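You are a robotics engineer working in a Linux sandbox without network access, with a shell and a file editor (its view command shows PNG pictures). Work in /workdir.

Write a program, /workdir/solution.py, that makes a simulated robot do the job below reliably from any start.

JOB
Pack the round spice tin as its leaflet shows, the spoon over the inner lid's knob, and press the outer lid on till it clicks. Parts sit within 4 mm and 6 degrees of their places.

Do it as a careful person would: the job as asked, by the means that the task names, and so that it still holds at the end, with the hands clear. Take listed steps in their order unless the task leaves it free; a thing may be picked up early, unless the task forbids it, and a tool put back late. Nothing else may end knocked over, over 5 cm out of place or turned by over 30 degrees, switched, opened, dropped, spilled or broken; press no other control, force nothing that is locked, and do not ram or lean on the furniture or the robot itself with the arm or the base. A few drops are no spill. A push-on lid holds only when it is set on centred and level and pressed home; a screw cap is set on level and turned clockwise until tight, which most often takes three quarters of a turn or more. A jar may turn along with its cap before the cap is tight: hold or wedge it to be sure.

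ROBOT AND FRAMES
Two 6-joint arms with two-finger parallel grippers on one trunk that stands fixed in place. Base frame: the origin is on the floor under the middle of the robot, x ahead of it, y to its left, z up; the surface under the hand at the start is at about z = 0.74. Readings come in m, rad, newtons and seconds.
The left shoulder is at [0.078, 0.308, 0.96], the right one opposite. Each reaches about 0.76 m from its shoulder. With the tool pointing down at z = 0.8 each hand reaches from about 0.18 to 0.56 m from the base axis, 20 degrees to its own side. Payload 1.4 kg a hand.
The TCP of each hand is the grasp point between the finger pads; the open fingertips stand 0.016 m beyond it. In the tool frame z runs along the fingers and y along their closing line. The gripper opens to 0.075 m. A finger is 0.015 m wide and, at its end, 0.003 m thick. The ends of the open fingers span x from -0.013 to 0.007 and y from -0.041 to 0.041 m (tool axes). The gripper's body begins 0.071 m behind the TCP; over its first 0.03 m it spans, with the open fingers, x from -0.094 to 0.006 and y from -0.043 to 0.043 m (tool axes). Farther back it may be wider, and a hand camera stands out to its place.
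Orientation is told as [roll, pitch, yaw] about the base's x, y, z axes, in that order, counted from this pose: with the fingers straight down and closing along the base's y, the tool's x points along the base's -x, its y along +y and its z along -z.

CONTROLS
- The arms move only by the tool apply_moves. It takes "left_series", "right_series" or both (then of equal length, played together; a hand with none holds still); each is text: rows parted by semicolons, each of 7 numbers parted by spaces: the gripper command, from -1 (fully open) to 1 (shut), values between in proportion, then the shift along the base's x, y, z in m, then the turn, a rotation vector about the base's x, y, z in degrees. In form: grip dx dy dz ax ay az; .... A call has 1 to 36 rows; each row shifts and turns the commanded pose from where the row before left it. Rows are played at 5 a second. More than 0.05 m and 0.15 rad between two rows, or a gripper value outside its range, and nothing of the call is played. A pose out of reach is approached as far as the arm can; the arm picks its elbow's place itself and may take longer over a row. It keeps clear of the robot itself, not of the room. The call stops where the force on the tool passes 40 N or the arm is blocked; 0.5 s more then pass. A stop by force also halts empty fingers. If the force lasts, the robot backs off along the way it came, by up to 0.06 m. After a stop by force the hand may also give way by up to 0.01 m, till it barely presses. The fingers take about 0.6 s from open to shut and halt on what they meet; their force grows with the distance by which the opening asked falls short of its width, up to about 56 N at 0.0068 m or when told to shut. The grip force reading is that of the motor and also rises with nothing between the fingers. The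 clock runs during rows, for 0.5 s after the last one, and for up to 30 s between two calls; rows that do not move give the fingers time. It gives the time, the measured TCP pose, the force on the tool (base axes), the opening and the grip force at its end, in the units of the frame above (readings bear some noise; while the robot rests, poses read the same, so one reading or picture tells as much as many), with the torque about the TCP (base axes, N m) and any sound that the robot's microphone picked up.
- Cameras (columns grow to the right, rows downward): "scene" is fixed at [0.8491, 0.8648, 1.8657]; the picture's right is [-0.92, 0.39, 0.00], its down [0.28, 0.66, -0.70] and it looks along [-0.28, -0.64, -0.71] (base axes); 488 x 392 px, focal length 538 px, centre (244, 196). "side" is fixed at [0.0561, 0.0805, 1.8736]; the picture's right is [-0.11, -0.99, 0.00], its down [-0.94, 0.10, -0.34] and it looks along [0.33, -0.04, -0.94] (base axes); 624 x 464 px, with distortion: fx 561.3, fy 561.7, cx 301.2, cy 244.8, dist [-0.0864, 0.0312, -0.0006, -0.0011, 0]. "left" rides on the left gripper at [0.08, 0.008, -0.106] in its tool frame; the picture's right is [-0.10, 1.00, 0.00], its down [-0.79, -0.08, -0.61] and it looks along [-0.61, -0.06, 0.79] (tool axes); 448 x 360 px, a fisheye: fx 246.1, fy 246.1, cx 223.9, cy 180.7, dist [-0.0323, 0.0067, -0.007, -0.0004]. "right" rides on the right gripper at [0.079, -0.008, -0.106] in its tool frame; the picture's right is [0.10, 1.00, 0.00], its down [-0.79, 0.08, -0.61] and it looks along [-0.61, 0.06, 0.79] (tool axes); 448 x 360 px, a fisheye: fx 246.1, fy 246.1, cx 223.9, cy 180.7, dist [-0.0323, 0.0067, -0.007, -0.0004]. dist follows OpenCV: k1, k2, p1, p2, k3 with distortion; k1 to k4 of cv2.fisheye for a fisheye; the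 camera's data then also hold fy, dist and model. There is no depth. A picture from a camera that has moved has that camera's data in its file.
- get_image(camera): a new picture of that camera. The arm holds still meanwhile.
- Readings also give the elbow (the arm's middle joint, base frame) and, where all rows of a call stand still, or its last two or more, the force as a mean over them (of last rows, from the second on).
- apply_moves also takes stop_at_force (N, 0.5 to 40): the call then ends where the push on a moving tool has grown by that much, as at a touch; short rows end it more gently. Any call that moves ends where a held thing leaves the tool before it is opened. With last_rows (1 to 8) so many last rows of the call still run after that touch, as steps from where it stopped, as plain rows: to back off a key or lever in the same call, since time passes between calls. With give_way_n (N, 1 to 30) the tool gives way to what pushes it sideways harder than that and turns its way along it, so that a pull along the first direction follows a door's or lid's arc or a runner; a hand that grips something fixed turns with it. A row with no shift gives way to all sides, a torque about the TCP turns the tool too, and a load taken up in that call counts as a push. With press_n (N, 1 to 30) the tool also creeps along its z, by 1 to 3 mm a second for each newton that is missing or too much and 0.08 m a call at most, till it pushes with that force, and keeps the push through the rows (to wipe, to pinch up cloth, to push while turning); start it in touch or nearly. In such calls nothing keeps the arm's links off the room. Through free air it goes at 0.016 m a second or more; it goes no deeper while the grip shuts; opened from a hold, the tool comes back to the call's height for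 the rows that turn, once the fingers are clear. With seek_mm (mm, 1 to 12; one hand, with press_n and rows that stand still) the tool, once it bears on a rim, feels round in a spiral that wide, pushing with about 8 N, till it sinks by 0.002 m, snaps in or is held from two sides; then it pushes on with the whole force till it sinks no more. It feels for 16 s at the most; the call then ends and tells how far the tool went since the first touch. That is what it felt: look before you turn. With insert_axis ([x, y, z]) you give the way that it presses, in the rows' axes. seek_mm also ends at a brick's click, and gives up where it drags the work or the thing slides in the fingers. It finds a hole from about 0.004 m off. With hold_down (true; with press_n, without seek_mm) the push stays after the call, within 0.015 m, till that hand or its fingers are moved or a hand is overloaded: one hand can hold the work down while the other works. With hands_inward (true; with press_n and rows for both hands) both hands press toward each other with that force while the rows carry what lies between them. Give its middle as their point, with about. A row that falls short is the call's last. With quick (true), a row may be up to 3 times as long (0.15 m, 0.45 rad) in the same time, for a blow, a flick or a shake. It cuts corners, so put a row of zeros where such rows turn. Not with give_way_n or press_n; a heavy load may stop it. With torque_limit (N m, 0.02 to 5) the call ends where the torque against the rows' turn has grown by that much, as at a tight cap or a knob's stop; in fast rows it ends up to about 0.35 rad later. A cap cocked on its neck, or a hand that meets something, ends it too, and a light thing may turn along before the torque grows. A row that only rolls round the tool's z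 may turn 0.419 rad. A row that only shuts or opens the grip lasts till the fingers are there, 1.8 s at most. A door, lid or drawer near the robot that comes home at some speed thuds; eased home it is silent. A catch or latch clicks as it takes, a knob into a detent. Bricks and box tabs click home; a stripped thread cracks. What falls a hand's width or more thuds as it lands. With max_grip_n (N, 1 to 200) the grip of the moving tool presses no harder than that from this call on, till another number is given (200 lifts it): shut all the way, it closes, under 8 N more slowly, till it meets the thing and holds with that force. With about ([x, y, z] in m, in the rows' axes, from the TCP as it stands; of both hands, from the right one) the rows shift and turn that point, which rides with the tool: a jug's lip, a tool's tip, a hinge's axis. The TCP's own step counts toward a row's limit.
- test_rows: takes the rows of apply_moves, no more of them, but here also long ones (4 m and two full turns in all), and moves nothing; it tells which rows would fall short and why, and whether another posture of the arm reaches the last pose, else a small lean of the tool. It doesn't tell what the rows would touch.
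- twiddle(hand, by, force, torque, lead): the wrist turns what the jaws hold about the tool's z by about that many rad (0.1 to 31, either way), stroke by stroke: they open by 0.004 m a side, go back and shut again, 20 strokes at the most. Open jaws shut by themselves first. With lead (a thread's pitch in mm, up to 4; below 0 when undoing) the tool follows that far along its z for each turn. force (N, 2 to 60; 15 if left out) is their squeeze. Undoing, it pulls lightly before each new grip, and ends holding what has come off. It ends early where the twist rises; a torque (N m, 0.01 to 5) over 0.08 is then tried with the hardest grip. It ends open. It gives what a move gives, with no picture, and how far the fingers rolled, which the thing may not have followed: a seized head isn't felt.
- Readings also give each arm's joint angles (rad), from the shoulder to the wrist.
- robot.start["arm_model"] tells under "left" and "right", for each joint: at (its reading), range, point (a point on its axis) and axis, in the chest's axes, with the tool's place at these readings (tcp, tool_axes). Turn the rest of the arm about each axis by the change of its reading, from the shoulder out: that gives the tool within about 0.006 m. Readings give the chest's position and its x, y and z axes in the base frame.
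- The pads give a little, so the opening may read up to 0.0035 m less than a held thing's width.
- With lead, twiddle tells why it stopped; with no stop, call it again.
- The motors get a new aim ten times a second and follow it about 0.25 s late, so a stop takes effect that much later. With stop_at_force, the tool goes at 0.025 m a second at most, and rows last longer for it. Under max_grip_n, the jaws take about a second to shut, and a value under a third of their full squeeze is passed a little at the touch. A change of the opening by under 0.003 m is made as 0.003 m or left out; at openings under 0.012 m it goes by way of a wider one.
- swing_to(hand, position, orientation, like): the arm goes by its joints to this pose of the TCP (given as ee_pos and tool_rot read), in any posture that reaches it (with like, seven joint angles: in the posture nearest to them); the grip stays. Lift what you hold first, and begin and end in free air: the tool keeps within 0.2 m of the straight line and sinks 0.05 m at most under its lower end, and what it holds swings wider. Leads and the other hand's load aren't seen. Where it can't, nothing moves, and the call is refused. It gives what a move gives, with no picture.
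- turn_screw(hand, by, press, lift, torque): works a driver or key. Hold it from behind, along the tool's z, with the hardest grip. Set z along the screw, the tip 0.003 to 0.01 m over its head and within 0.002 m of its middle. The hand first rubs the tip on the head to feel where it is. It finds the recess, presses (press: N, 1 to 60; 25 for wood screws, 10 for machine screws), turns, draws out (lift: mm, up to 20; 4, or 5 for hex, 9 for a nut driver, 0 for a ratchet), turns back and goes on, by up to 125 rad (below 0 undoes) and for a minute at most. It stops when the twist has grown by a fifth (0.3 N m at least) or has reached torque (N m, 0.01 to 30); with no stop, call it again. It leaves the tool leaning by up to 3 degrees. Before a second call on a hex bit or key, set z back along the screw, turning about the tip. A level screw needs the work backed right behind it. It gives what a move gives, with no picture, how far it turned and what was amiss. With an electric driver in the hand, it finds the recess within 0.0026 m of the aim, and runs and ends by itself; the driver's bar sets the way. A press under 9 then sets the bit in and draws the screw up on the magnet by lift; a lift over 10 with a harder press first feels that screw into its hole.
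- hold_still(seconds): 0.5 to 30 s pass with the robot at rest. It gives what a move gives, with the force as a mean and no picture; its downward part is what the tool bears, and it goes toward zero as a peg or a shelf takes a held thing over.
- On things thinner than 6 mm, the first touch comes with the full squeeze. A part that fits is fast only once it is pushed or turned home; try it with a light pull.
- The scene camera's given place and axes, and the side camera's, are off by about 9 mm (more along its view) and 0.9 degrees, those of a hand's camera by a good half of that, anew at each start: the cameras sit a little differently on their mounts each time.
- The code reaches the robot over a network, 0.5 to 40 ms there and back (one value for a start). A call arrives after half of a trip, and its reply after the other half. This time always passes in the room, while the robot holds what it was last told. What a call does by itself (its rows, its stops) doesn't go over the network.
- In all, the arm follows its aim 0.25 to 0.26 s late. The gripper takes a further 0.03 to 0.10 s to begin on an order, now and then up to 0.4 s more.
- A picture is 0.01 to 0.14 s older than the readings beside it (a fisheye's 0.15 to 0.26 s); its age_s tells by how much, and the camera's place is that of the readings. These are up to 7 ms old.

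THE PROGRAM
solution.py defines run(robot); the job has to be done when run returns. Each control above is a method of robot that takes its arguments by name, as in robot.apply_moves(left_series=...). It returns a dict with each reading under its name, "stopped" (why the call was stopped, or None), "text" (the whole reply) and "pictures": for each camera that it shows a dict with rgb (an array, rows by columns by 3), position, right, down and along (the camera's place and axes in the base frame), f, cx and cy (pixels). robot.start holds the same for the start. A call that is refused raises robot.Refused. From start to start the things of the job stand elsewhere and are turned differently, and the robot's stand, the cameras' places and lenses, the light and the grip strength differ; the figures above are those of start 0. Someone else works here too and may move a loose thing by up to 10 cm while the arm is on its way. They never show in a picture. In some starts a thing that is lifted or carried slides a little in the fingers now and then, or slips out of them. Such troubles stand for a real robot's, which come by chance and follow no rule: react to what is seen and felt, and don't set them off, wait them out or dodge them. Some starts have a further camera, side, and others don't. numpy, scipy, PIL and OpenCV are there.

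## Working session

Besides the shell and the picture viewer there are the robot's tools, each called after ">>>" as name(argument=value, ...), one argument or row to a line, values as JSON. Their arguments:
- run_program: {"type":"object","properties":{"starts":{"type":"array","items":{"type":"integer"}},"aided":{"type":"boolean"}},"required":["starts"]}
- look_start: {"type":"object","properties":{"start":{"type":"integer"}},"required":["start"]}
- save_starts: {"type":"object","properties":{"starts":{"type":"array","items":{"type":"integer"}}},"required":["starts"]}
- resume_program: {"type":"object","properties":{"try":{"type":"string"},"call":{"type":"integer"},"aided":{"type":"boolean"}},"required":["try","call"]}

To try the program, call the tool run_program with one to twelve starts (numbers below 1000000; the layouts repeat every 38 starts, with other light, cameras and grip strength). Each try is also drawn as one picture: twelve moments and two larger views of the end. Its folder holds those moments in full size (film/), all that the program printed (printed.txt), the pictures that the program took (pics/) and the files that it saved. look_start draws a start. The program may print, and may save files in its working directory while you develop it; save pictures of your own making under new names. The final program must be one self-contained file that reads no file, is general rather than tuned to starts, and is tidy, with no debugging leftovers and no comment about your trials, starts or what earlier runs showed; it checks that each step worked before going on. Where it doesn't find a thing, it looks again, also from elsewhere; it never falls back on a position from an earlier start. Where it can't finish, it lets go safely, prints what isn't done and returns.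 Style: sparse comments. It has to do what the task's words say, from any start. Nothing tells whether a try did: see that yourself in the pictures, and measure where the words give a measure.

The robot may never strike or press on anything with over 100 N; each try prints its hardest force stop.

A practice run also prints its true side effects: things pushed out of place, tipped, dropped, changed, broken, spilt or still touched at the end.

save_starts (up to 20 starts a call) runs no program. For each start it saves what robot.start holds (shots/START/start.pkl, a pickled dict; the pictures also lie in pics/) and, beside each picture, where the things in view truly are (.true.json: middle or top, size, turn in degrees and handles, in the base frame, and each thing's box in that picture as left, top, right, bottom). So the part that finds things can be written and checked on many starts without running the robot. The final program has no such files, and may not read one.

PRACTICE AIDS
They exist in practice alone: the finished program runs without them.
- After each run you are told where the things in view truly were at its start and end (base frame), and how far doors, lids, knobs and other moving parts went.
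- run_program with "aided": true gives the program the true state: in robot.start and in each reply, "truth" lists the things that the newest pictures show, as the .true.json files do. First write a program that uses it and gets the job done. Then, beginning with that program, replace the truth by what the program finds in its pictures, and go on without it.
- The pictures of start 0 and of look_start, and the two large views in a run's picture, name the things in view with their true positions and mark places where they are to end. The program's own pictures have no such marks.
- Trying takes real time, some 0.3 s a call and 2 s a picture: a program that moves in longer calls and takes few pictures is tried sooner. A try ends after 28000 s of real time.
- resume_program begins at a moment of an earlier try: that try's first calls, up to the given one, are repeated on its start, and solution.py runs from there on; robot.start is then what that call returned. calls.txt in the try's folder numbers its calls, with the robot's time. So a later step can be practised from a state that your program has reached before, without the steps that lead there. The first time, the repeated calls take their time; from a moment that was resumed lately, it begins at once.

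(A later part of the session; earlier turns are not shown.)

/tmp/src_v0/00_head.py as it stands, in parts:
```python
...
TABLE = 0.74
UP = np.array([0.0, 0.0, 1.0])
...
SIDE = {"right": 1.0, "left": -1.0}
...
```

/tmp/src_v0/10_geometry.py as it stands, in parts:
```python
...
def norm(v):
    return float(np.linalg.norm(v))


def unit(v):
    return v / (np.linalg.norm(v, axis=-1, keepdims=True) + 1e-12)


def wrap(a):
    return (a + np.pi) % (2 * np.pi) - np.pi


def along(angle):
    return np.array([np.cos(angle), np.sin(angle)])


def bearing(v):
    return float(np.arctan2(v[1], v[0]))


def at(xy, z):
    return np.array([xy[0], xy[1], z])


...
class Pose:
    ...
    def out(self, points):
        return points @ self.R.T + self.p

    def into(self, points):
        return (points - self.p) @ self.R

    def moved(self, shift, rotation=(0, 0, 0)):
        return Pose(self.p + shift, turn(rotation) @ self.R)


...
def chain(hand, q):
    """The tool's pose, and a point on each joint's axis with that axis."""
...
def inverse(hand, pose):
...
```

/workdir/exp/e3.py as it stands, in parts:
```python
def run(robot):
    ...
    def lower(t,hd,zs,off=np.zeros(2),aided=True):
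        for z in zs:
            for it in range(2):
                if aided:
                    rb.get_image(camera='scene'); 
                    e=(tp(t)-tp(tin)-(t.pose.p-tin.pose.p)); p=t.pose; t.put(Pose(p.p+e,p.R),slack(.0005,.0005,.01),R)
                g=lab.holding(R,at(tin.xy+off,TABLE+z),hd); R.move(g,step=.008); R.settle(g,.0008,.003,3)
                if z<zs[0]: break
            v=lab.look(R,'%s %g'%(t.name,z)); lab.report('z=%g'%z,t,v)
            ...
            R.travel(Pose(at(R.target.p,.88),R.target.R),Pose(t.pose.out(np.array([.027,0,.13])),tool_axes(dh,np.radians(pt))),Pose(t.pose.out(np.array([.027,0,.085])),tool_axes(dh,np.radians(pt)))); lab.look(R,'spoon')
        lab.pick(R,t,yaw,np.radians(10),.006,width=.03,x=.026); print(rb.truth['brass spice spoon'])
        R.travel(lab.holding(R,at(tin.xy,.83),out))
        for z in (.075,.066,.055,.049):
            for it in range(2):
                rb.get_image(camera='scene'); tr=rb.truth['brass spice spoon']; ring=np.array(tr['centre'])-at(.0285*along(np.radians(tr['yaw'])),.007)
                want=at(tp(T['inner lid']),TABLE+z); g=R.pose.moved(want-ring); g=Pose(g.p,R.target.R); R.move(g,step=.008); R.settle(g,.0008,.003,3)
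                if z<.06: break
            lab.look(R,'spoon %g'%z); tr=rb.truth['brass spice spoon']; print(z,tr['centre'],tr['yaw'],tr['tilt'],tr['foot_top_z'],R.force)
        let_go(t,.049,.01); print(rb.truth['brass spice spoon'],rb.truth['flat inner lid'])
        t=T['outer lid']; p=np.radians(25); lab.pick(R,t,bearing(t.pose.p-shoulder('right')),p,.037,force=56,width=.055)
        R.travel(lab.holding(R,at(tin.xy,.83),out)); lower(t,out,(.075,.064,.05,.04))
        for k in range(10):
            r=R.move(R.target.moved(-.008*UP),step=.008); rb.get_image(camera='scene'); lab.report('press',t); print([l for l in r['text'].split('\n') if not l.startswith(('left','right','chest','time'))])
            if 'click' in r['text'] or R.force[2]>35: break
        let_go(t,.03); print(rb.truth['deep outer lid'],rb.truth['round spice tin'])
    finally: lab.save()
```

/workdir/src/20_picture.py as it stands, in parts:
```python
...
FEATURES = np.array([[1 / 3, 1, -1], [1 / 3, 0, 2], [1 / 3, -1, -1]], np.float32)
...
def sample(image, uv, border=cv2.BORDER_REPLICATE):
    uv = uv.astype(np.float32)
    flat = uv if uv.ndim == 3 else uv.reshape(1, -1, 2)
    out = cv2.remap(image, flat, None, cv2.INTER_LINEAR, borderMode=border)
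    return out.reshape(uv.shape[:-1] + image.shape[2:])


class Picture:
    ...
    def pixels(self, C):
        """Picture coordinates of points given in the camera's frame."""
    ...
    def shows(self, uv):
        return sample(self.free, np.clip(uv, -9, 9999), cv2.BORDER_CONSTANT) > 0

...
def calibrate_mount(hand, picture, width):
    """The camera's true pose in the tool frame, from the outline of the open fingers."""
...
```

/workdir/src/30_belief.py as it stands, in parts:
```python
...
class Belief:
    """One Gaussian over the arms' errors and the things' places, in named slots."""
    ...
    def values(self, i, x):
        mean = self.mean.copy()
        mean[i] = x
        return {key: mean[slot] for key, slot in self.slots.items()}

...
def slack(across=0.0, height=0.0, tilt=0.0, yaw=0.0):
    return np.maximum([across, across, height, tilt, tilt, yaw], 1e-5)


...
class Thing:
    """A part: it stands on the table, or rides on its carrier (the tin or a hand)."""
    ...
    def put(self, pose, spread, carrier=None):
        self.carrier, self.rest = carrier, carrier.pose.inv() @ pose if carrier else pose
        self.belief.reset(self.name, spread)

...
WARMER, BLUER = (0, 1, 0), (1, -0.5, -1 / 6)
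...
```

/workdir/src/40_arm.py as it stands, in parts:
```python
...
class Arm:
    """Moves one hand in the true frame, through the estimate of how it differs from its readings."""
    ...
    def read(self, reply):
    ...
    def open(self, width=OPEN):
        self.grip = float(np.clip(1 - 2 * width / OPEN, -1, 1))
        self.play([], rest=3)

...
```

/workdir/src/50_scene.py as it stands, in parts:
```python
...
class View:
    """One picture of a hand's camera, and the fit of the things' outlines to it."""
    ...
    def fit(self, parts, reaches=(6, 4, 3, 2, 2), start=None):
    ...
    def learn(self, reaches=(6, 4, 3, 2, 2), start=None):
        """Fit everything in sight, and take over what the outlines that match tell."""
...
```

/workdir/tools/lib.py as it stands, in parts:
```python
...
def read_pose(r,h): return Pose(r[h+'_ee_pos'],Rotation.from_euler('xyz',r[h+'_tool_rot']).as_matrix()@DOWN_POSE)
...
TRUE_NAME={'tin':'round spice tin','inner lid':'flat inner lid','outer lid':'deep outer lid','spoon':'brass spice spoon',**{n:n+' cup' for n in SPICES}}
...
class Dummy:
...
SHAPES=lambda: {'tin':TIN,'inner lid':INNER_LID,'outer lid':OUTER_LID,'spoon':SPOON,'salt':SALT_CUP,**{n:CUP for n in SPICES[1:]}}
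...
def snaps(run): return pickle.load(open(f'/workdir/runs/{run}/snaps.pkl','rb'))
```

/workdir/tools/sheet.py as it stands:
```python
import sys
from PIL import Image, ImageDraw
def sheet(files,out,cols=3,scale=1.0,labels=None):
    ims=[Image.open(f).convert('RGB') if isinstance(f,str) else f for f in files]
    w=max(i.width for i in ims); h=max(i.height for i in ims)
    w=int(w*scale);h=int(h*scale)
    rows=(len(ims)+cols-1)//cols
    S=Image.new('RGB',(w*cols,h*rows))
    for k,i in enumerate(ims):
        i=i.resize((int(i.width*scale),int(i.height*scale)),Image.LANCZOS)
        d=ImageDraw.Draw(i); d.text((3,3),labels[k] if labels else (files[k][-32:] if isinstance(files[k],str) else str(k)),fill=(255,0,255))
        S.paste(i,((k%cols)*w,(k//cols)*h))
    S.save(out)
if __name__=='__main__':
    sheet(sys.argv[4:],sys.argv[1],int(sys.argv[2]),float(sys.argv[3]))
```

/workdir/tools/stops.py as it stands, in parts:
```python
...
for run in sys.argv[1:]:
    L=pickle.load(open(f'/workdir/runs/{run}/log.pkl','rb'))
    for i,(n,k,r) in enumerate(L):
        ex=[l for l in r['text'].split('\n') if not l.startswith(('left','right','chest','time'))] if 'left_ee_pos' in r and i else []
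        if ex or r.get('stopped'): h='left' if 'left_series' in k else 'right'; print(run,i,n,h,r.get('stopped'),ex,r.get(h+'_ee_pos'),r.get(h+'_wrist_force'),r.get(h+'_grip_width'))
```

View /workdir/view/a.png

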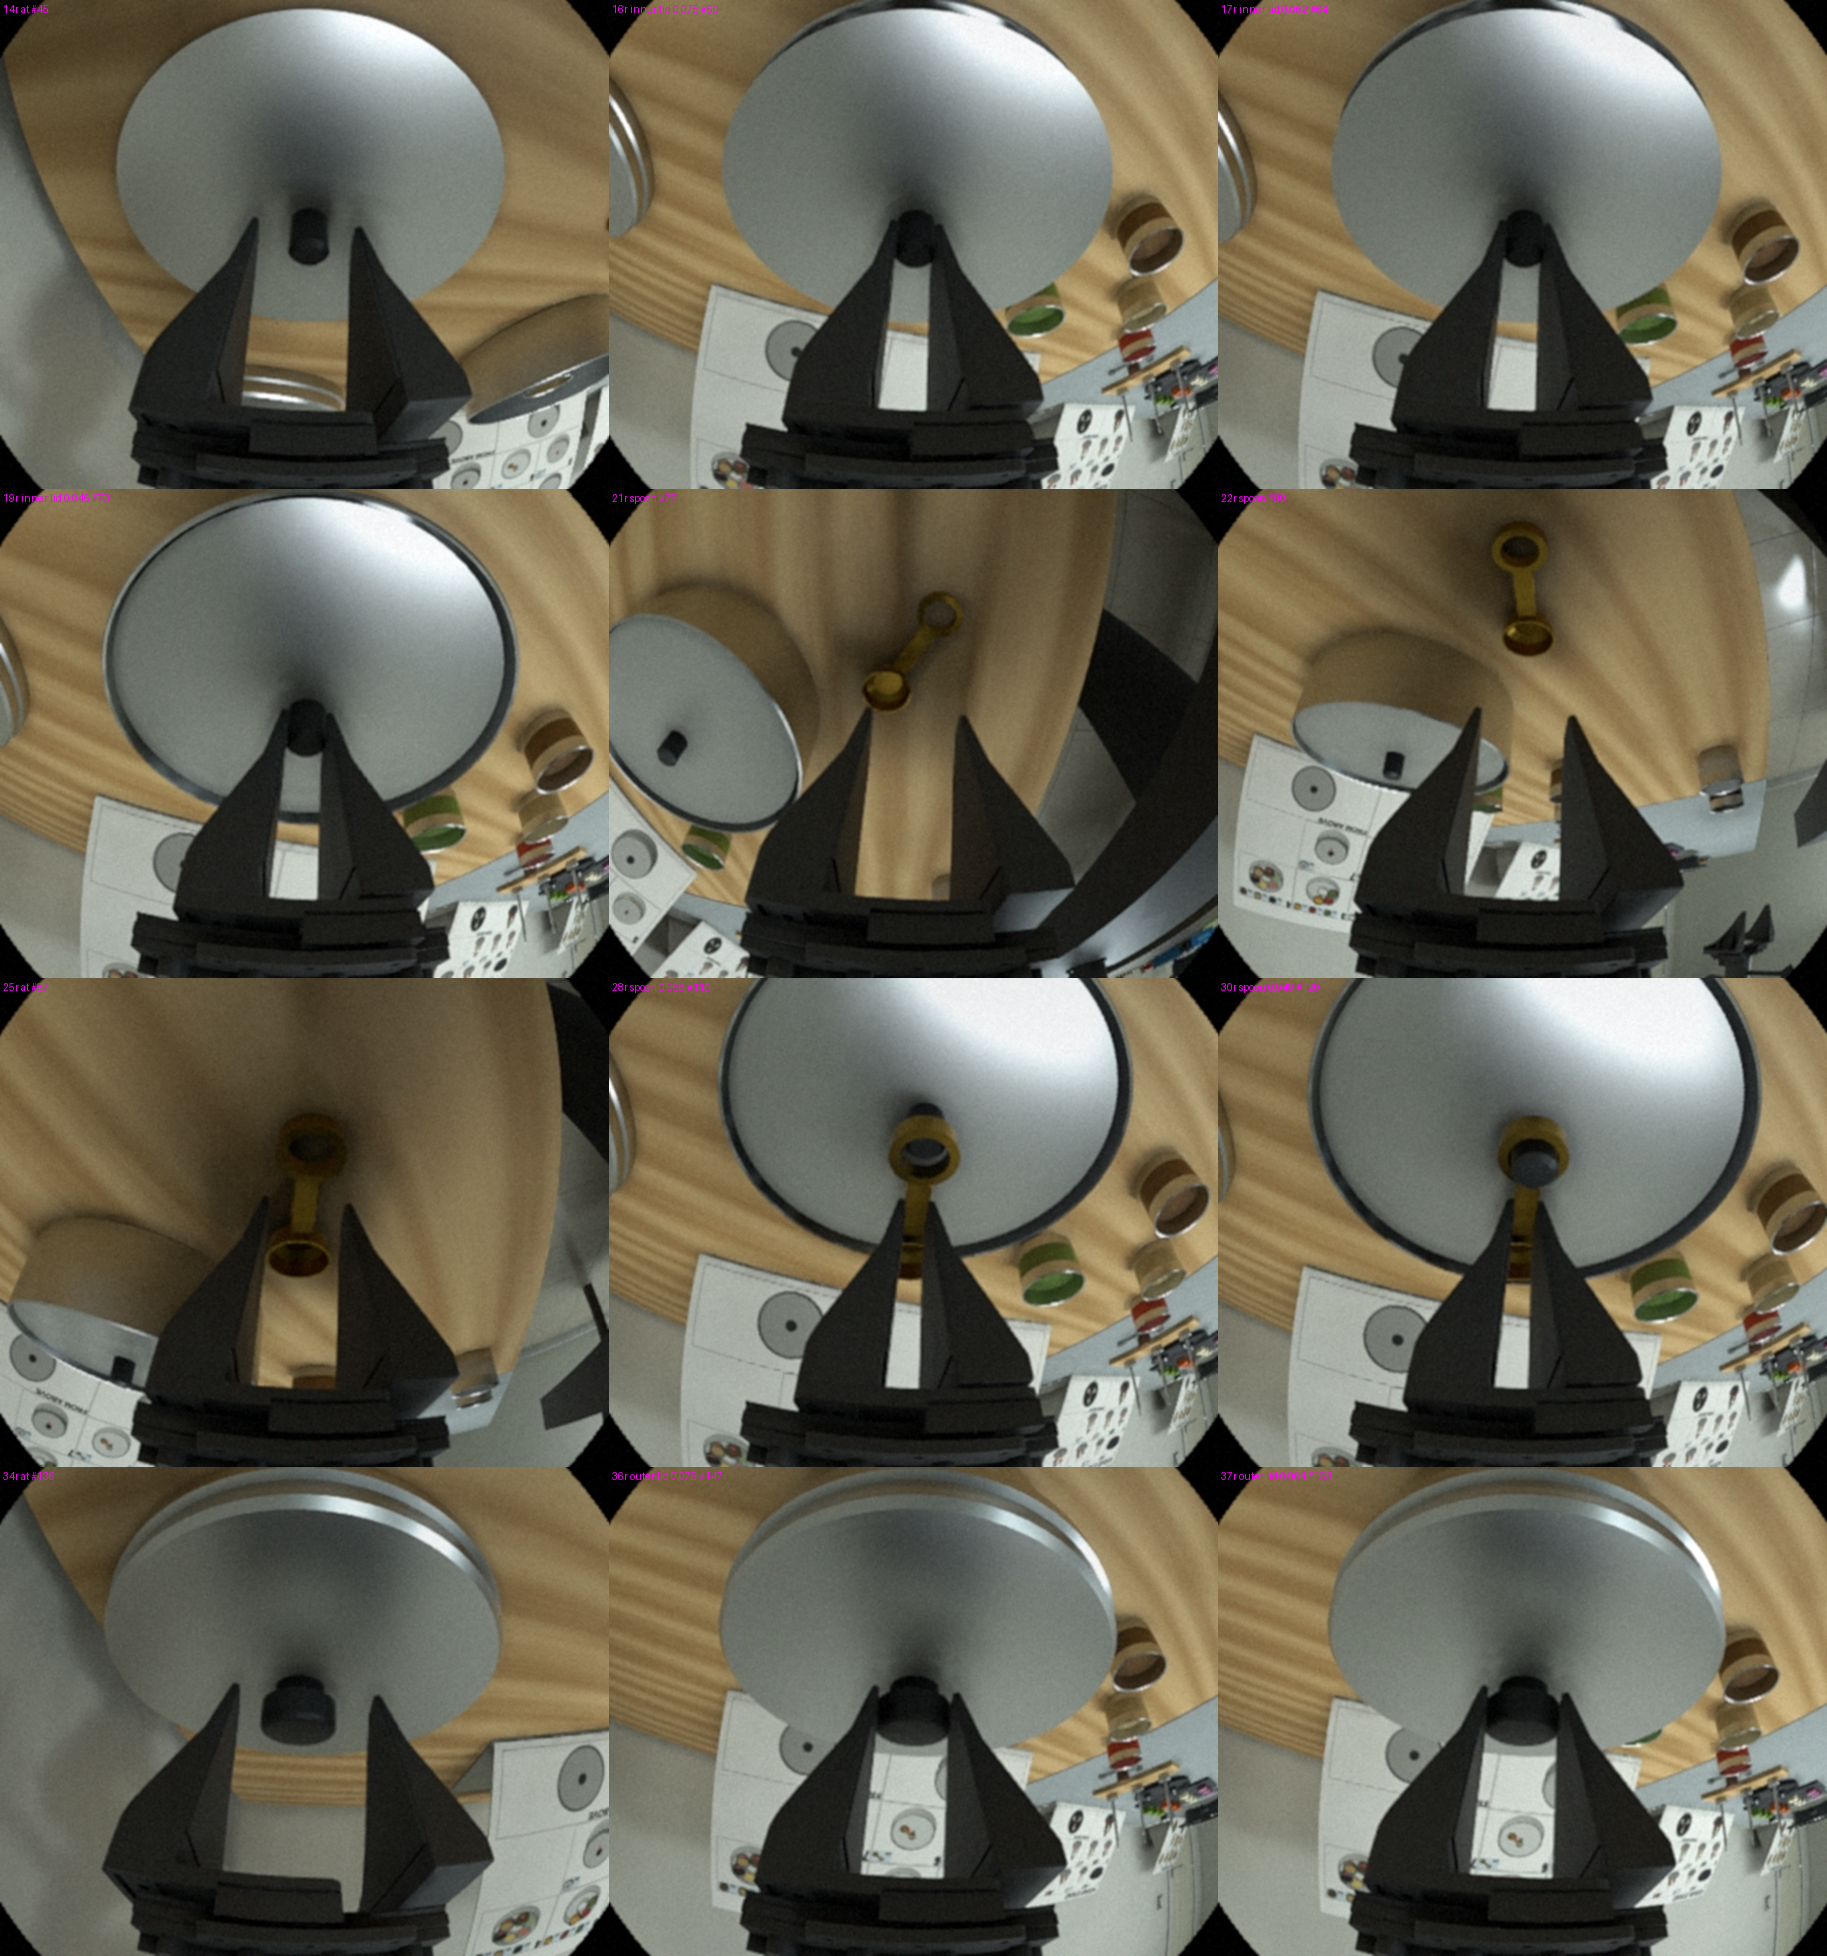

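```bash
cd /workdir && cat > /tmp/f.py <<'E'
import sys; sys.path.insert(0,'/workdir/tools')
from lib import *
# stiffness from the press
L=pickle.load(open('runs/009_start0/log.pkl','rb')); cmd=read_pose(L[0][2],'right')
for i,(n,k,r) in enumerate(L):
    if 'right_series' in k:
        for row in k['right_series'].split(';'):
            v=np.array(row.split(),float); cmd=cmd.moved(v[1:4],np.radians(v[4:]))
        if 160<i<185:
            q=inverse('right',read_pose(r,'right')); T,P,A=chain('right',q); J=np.vstack([np.cross(A,T.p-P).T,A.T]); tau=J.T@np.r_[r['right_wrist_force'],r['right_ft_torque']]
            print(i,'dq',(q-inverse('right',cmd))*1000,'tau',tau,r['right_ft_torque'],(T.p-cmd.p)*1000)
S=snaps('009_start0'); ims=[]
for i,box in ((22,(160,0,290,130)),(25,(160,85,290,225)),(28,(160,80,290,225)),(30,(160,80,290,225)),(21,(170,65,290,180)),(34,(170,130,290,230))):
    im=Image.fromarray(S[i]['data']['rgb']).crop(box); a=np.asarray(im,float); a=255*(a/255)**.7; ims.append(Image.fromarray(a.astype(np.uint8)).resize((im.width*4,im.height*4),Image.BICUBIC))
sheet(ims,'view/a.png',3,1)
E
python3 /tmp/f.py
```

```text
161 dq [ 3.05 -8.03 -6.59 16.11  4.51  3.78] tau [ 0.02  0.55  0.28  0.01  0.   -0.  ] [-0.02, 0.01, 0.0] [-0.93  0.47  4.52]
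162 dq [  2.14 -14.98  -6.12  17.56   1.75   3.11] tau [-0.02 -0.79 -0.52 -0.16 -0.06  0.03] [0.11, -0.05, 0.0] [-0.58  0.65  7.36]
163 dq [  1.59 -18.   -10.48  24.92  -0.63   2.64] tau [ 0.09 -1.34 -0.58  0.06 -0.03  0.03] [0.01, -0.02, -0.02] [-0.49  0.83  9.5 ]
165 dq [  2.76 -34.54 -15.17  40.25   2.18   2.62] tau [-0.24 -3.4  -1.71 -0.    0.07 -0.04] [0.01, 0.04, 0.03] [-0.29  1.   17.23]
167 dq [  2.24 -48.3  -24.61  61.6    1.66   2.23] tau [ 0.27 -5.19 -2.61 -0.03 -0.12  0.01] [0.04, 0.03, 0.03] [ 0.02  0.97 24.71]
169 dq [  2.22 -66.3  -25.84  75.99   1.66   3.29] tau [ 0.07 -5.81 -2.31  0.42 -0.02 -0.  ] [0.05, -0.06, 0.02] [-0.16  0.92 32.08]
171 dq [  2.42 -81.21 -33.55  96.75   1.52   3.57] tau [ 0.13 -6.68 -2.88  0.36 -0.01  0.01] [-0.02, 0.03, 0.0] [ 0.06  1.16 39.55]
173 dq [  2.11 -94.98 -40.55 115.68   1.16   3.37] tau [ 0.22 -7.58 -2.84  0.71 -0.04  0.01] [0.0, -0.01, 0.01] [ 0.58  1.31 46.42]
175 dq [  2.15 -94.96 -43.61  39.64   1.65   2.34] tau [ 0.31 -6.72 -2.98 -0.01 -0.1   0.04] [0.05, -0.04, 0.0] [18.4   9.75 52.89]
177 dq [   2.75 -112.04  -47.67   58.94    1.73    2.96] tau [ 0.05 -9.39 -4.18 -0.02 -0.06  0.03] [0.11, 0.0, 0.02] [18.41 10.1  60.36]
179 dq [   2.91 -112.73  -50.19   -8.87    2.6     4.01] tau [ 0.23 -8.13 -3.48 -0.19 -0.04  0.09] [0.06, -0.08, -0.07] [34.13 17.64 67.63]
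181 dq [   4.64 -129.32  -55.34   13.      2.9     4.64] tau [ 0.08 -9.98 -4.41 -0.36 -0.01 -0.02] [0.08, -0.11, 0.03] [33.94 18.48 75.  ]
183 dq [   3.13 -126.53  -56.46  -61.59    1.01    4.09] tau [ 0.03 -9.87 -4.78 -0.96 -0.04  0.03] [0.13, -0.09, 0.01] [50.06 25.72 81.95]
```

View /workdir/view/a.png

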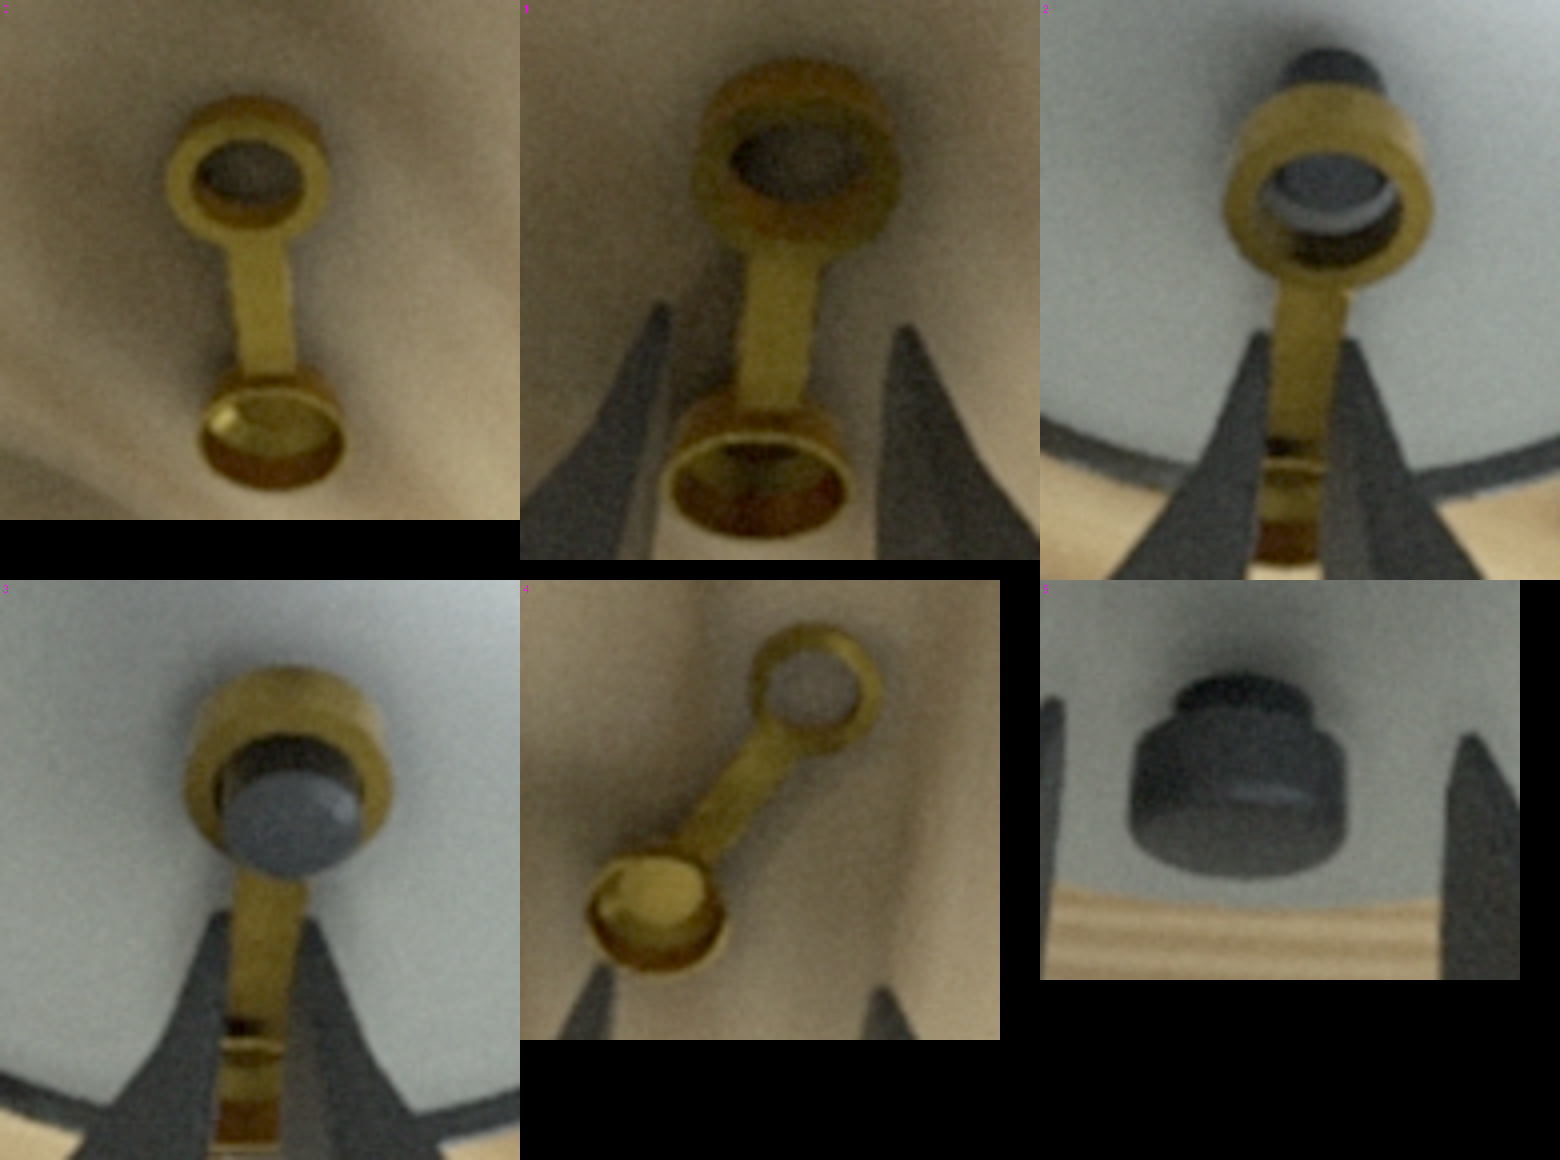

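```bash
cd /workdir && cat > tools/anchored.py <<'E'
"""camera poses of logged wrist pictures, anchored on true places -> list of (Picture, camera Pose, truth)"""
from lib import *
def anchored(run):
    f=f'/tmp/anch_{run}.pkl'
    L=pickle.load(open(f'/workdir/runs/{run}/log.pkl','rb')); T={t['name']:t for t in L[0][2]['truth']}; B=Belief(); A={h:Arm(Dummy(L[0][2]),B,h) for h in SIDE}
    for h in SIDE: A[h].mount,ok=calibrate_mount(h,Picture(L[0][2]['pictures'][h]),A[h].width)
    things=[Thing(B,n,s) for n,s in SHAPES().items() if n not in('spoon','outer lid')]; first={h:True for h in SIDE}; out=[]; last={}
    for n,k,r in L:
        for t in r.get('truth',[]): T[t['name']]=t
        if 'left_ee_pos' in r: A['left' if 'left_series' in k else 'right'].read(r)
        if n=='get_image' and k['camera'] in SIDE:
            for t in things:
                tr=T.get(TRUE_NAME[t.name])
                if tr and last.get(t.name)!=tr['centre']: t.put(Pose(at(tr['centre'],tr['foot_top_z'][0])),slack(.0004,.0002,.001) if tr['tilt']==0 else slack(.002,.003,.03)); last[t.name]=tr['centre']
            h=k['camera']; v=View(A[h],Picture(r['pictures'][h]),things)
            if first[h]:
                parts=v.parts(things); F=[]
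                for a in np.arange(-.09,.091,.03):
                  for b in np.arange(-.09,.091,.03):
                    st=B.mean.copy(); st[B.slots[h][3]]=a; st[B.slots[h][4]]=b; F.append(v.fit(parts,(12,8,5,3,2),st))
                v.learn(start=max(F,key=lambda f:f.found.sum()).state); first[h]=False
            else: v.learn((10,6,4,3,2,2))
            out.append((v.picture,v.camera,dict(T),sum(m>.6 for m in v.match.values())))
    return out
E
cat > /tmp/f.py <<'E'
import sys; sys.path.insert(0,'/workdir/tools')
from anchored import *
D=sum([anchored(r) for r in ('006_start0','006_start7','006_start21','008_start2','009_start0')],[])
pickle.dump([(p.rgb.astype(np.uint8),p.free,p.f,p.centre,p.dist,c.p,c.R,T,n) for p,c,T,n in D],open('/tmp/anch.pkl','wb'))
Rs=np.arange(.080,.1,.0005); Zs=np.arange(0,.04,.0005); acc=np.zeros((3,2,len(Zs),len(Rs))); cnt=np.zeros((3,2,len(Zs),len(Rs)))
for p,cam,T,n in D:
    t=T['deep outer lid']
    if n<2 or t['foot_top_z'][0]>.741 or norm(cam.p-t['centre'])>.36: continue
    c=at(t['centre'],TABLE); F=np.log(p.smooth+14)@FEATURES; b=bearing(cam.p-c)
    for a in np.arange(0,6.28,.15):
        sec=0 if abs(wrap(a))<.9 else 1 if abs(wrap(a))<1.9 else 2
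        u=at(along(a+b),0); P=c+Rs[None,:,None]*u+Zs[:,None,None]*UP; uv=p.pixels(cam.into(P)); tg=unit(p.pixels(cam.into(P+1e-4*np.cross(UP,u)))-uv); nn=tg[...,::-1]*[1,-1]
        nn*=np.sign(((p.pixels(cam.into(P+1e-4*u))-uv)*nn).sum(-1))[...,None]; ok=p.shows(uv); d=sample(F,uv+.6*nn)-sample(F,uv-.6*nn)
        for k in (0,1): acc[sec,k]+=np.clip(d[...,k],-.15,.15)*ok; cnt[sec,k]+=ok
M=acc/np.maximum(cnt,1); ims=[]
for k in (0,1):
    for s in range(3):
        m=M[s,k][::-1]; im=np.clip(128+np.stack([m,-abs(m)*.3,-m],-1)*1200,0,255).astype(np.uint8); im=cv2.resize(im,None,fx=8,fy=6,interpolation=cv2.INTER_NEAREST); im[:,::80]=0; im[::-120]=0; ims.append(Image.fromarray(im))
        z,r=np.unravel_index(M[s,k].argmax(),m.shape); print(k,s,'max',Rs[r],Zs[z],M[s,k].max())
sheet(ims,'view/a.png',3,1)
E
python3 /tmp/f.py
```

```text
0 0 max 0.09000000000000001 0.0155 0.10586998048352032
0 1 max 0.10000000000000002 0.008 0.018447275514955872
0 2 max 0.09250000000000001 0.035500000000000004 0.01758035679453427
1 0 max 0.09350000000000001 0.0115 0.1339882985183171
1 1 max 0.09300000000000001 0.013000000000000001 0.10979209866137862
1 2 max 0.0855 0.03 0.12667445123195648
```

View /workdir/view/a.png

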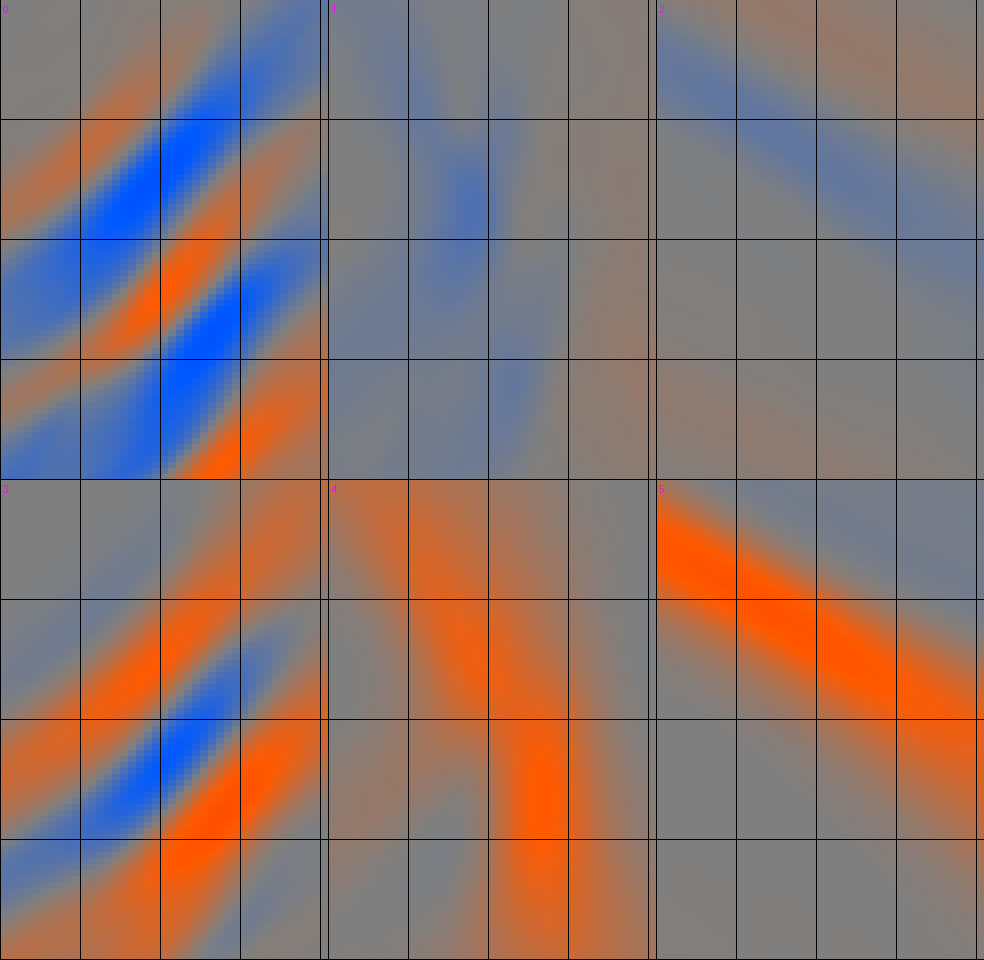

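```bash
cd /workdir && cat > /tmp/f.py <<'E'
import sys; sys.path.insert(0,'/workdir/tools')
from lib import *
D=[]
for rgb,free,f,c,dist,p,R,T,n in pickle.load(open('/tmp/anch.pkl','rb')):
    P=Picture(dict(rgb=rgb,position=p,right=R[:,0],down=R[:,1],along=R[:,2],f=f[0],fy=f[1],cx=c[0],cy=c[1],dist=dist,model='fisheye')); P.free=free; D.append((P,Pose(p,R),T,n))
def emap(name,x,Rs,Zs,dmax,feat,skip=None,straight=False):
    acc=np.zeros((3,len(Zs),len(Rs))); cnt=acc.copy()
    for p,cam,T,n in D:
      for nm in name:
        t=T.get(nm)
        if not t or n<2 or t['foot_top_z'][0]>.741 or norm(cam.p-t['centre'])>dmax: continue
        yaw=np.radians(t['yaw']); c=at(np.array(t['centre'][:2])+x*along(yaw),TABLE); F=np.log(p.smooth+14)@FEATURES@np.array(feat,np.float32); b=bearing(cam.p-c)
        for a in ([yaw+np.pi/2,yaw-np.pi/2] if straight else np.arange(0,6.28,.15)):
            if skip is not None and abs(wrap(a-yaw-skip))<.6: continue
            sec=0 if abs(wrap(a-b))<.9 else 1 if abs(wrap(a-b))<2.1 else 2
            u=at(along(a),0); P=c+Rs[None,:,None]*u+Zs[:,None,None]*UP; uv=p.pixels(cam.into(P)); tg=unit(p.pixels(cam.into(P+1e-4*np.cross(UP,u)))-uv); nn=tg[...,::-1]*[1,-1]
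            nn*=np.sign(((p.pixels(cam.into(P+1e-4*u))-uv)*nn).sum(-1))[...,None]; ok=p.shows(uv); d=sample(F,uv+.6*nn)-sample(F,uv-.6*nn)
            acc[sec]+=np.clip(d,-.2,.2)*ok; cnt[sec]+=ok
    M=acc/np.maximum(cnt,1); out=[]
    for s in range(3):
        m=M[s][::-1]; im=np.clip(128+np.stack([m,-abs(m)*.3,-m],-1)*1000,0,255).astype(np.uint8); im=cv2.resize(im,None,fx=6,fy=6,interpolation=cv2.INTER_NEAREST); im[:,::60]=0; im[::-60]=0; out.append(Image.fromarray(im))
        z,r=np.unravel_index(M[s].argmax(),m.shape); z2,r2=np.unravel_index(M[s].argmin(),m.shape); print(name[0],x,s,'max %.1f %.1f %.2f'%(Rs[r]*1e3,Zs[z]*1e3,M[s].max()),' min %.1f %.1f %.2f'%(Rs[r2]*1e3,Zs[z2]*1e3,M[s].min()))
    return out
A=lambda a,b: np.arange(a,b,.5)/1000; sp=['brass spice spoon']; bg=(0,-.5,-.5)
ims=emap(sp,-.0285,A(0,20),A(0,20),.3,bg,0)+emap(sp,.0265,A(0,20),A(0,20),.3,bg,np.pi)+emap(sp,0,A(0,20),A(0,20),.3,bg,None,True)+emap(['flat inner lid'],0,A(0,20),A(0,25),.35,(1,0,0))+emap(['deep outer lid'],0,A(0,20),A(28,53),.35,(1,0,0))+emap(['chilli cup','fenugreek cup','turmeric cup'],0,A(15,35),A(25,50),.22,BLUER)
sheet(ims,'view/a.png',6,1)
E
python3 /tmp/f.py
```

```text
brass spice spoon -0.0285 0 max 13.5 4.5 0.17  min 6.5 7.0 -0.14
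brass spice spoon -0.0285 1 max 13.0 6.5 0.14  min 7.0 7.0 -0.15
brass spice spoon -0.0285 2 max 14.0 6.5 0.15  min 7.5 5.0 -0.19
brass spice spoon 0.0265 0 max 12.0 4.0 0.18  min 11.0 16.0 -0.05
brass spice spoon 0.0265 1 max 13.5 15.0 0.18  min 9.0 5.0 -0.05
brass spice spoon 0.0265 2 max 13.5 15.0 0.19  min 9.0 4.5 -0.03
brass spice spoon 0 0 max 5.5 7.0 0.19  min 0.0 17.5 -0.12
brass spice spoon 0 1 max 5.5 6.5 0.16  min 0.0 19.5 -0.01
brass spice spoon 0 2 max 5.5 8.0 0.17  min 0.0 0.0 -0.10
flat inner lid 0 0 max 7.5 3.5 0.20  min 5.0 16.5 -0.16
flat inner lid 0 1 max 8.0 5.5 0.20  min 3.5 14.5 -0.08
flat inner lid 0 2 max 8.5 19.0 0.20  min 1.5 16.5 -0.04
deep outer lid 0 0 max 12.0 31.0 0.20  min 13.5 46.5 -0.11
deep outer lid 0 1 max 16.0 41.0 0.18  min 10.5 42.0 -0.05
deep outer lid 0 2 max 12.0 52.0 0.18  min 5.0 40.0 -0.02
chilli cup 0 0 max 26.0 42.5 0.19  min 27.0 31.0 -0.17
chilli cup 0 1 max 25.5 42.0 0.20  min 28.5 43.5 -0.07
chilli cup 0 2 max 25.5 43.0 0.20  min 26.5 46.0 -0.07
```

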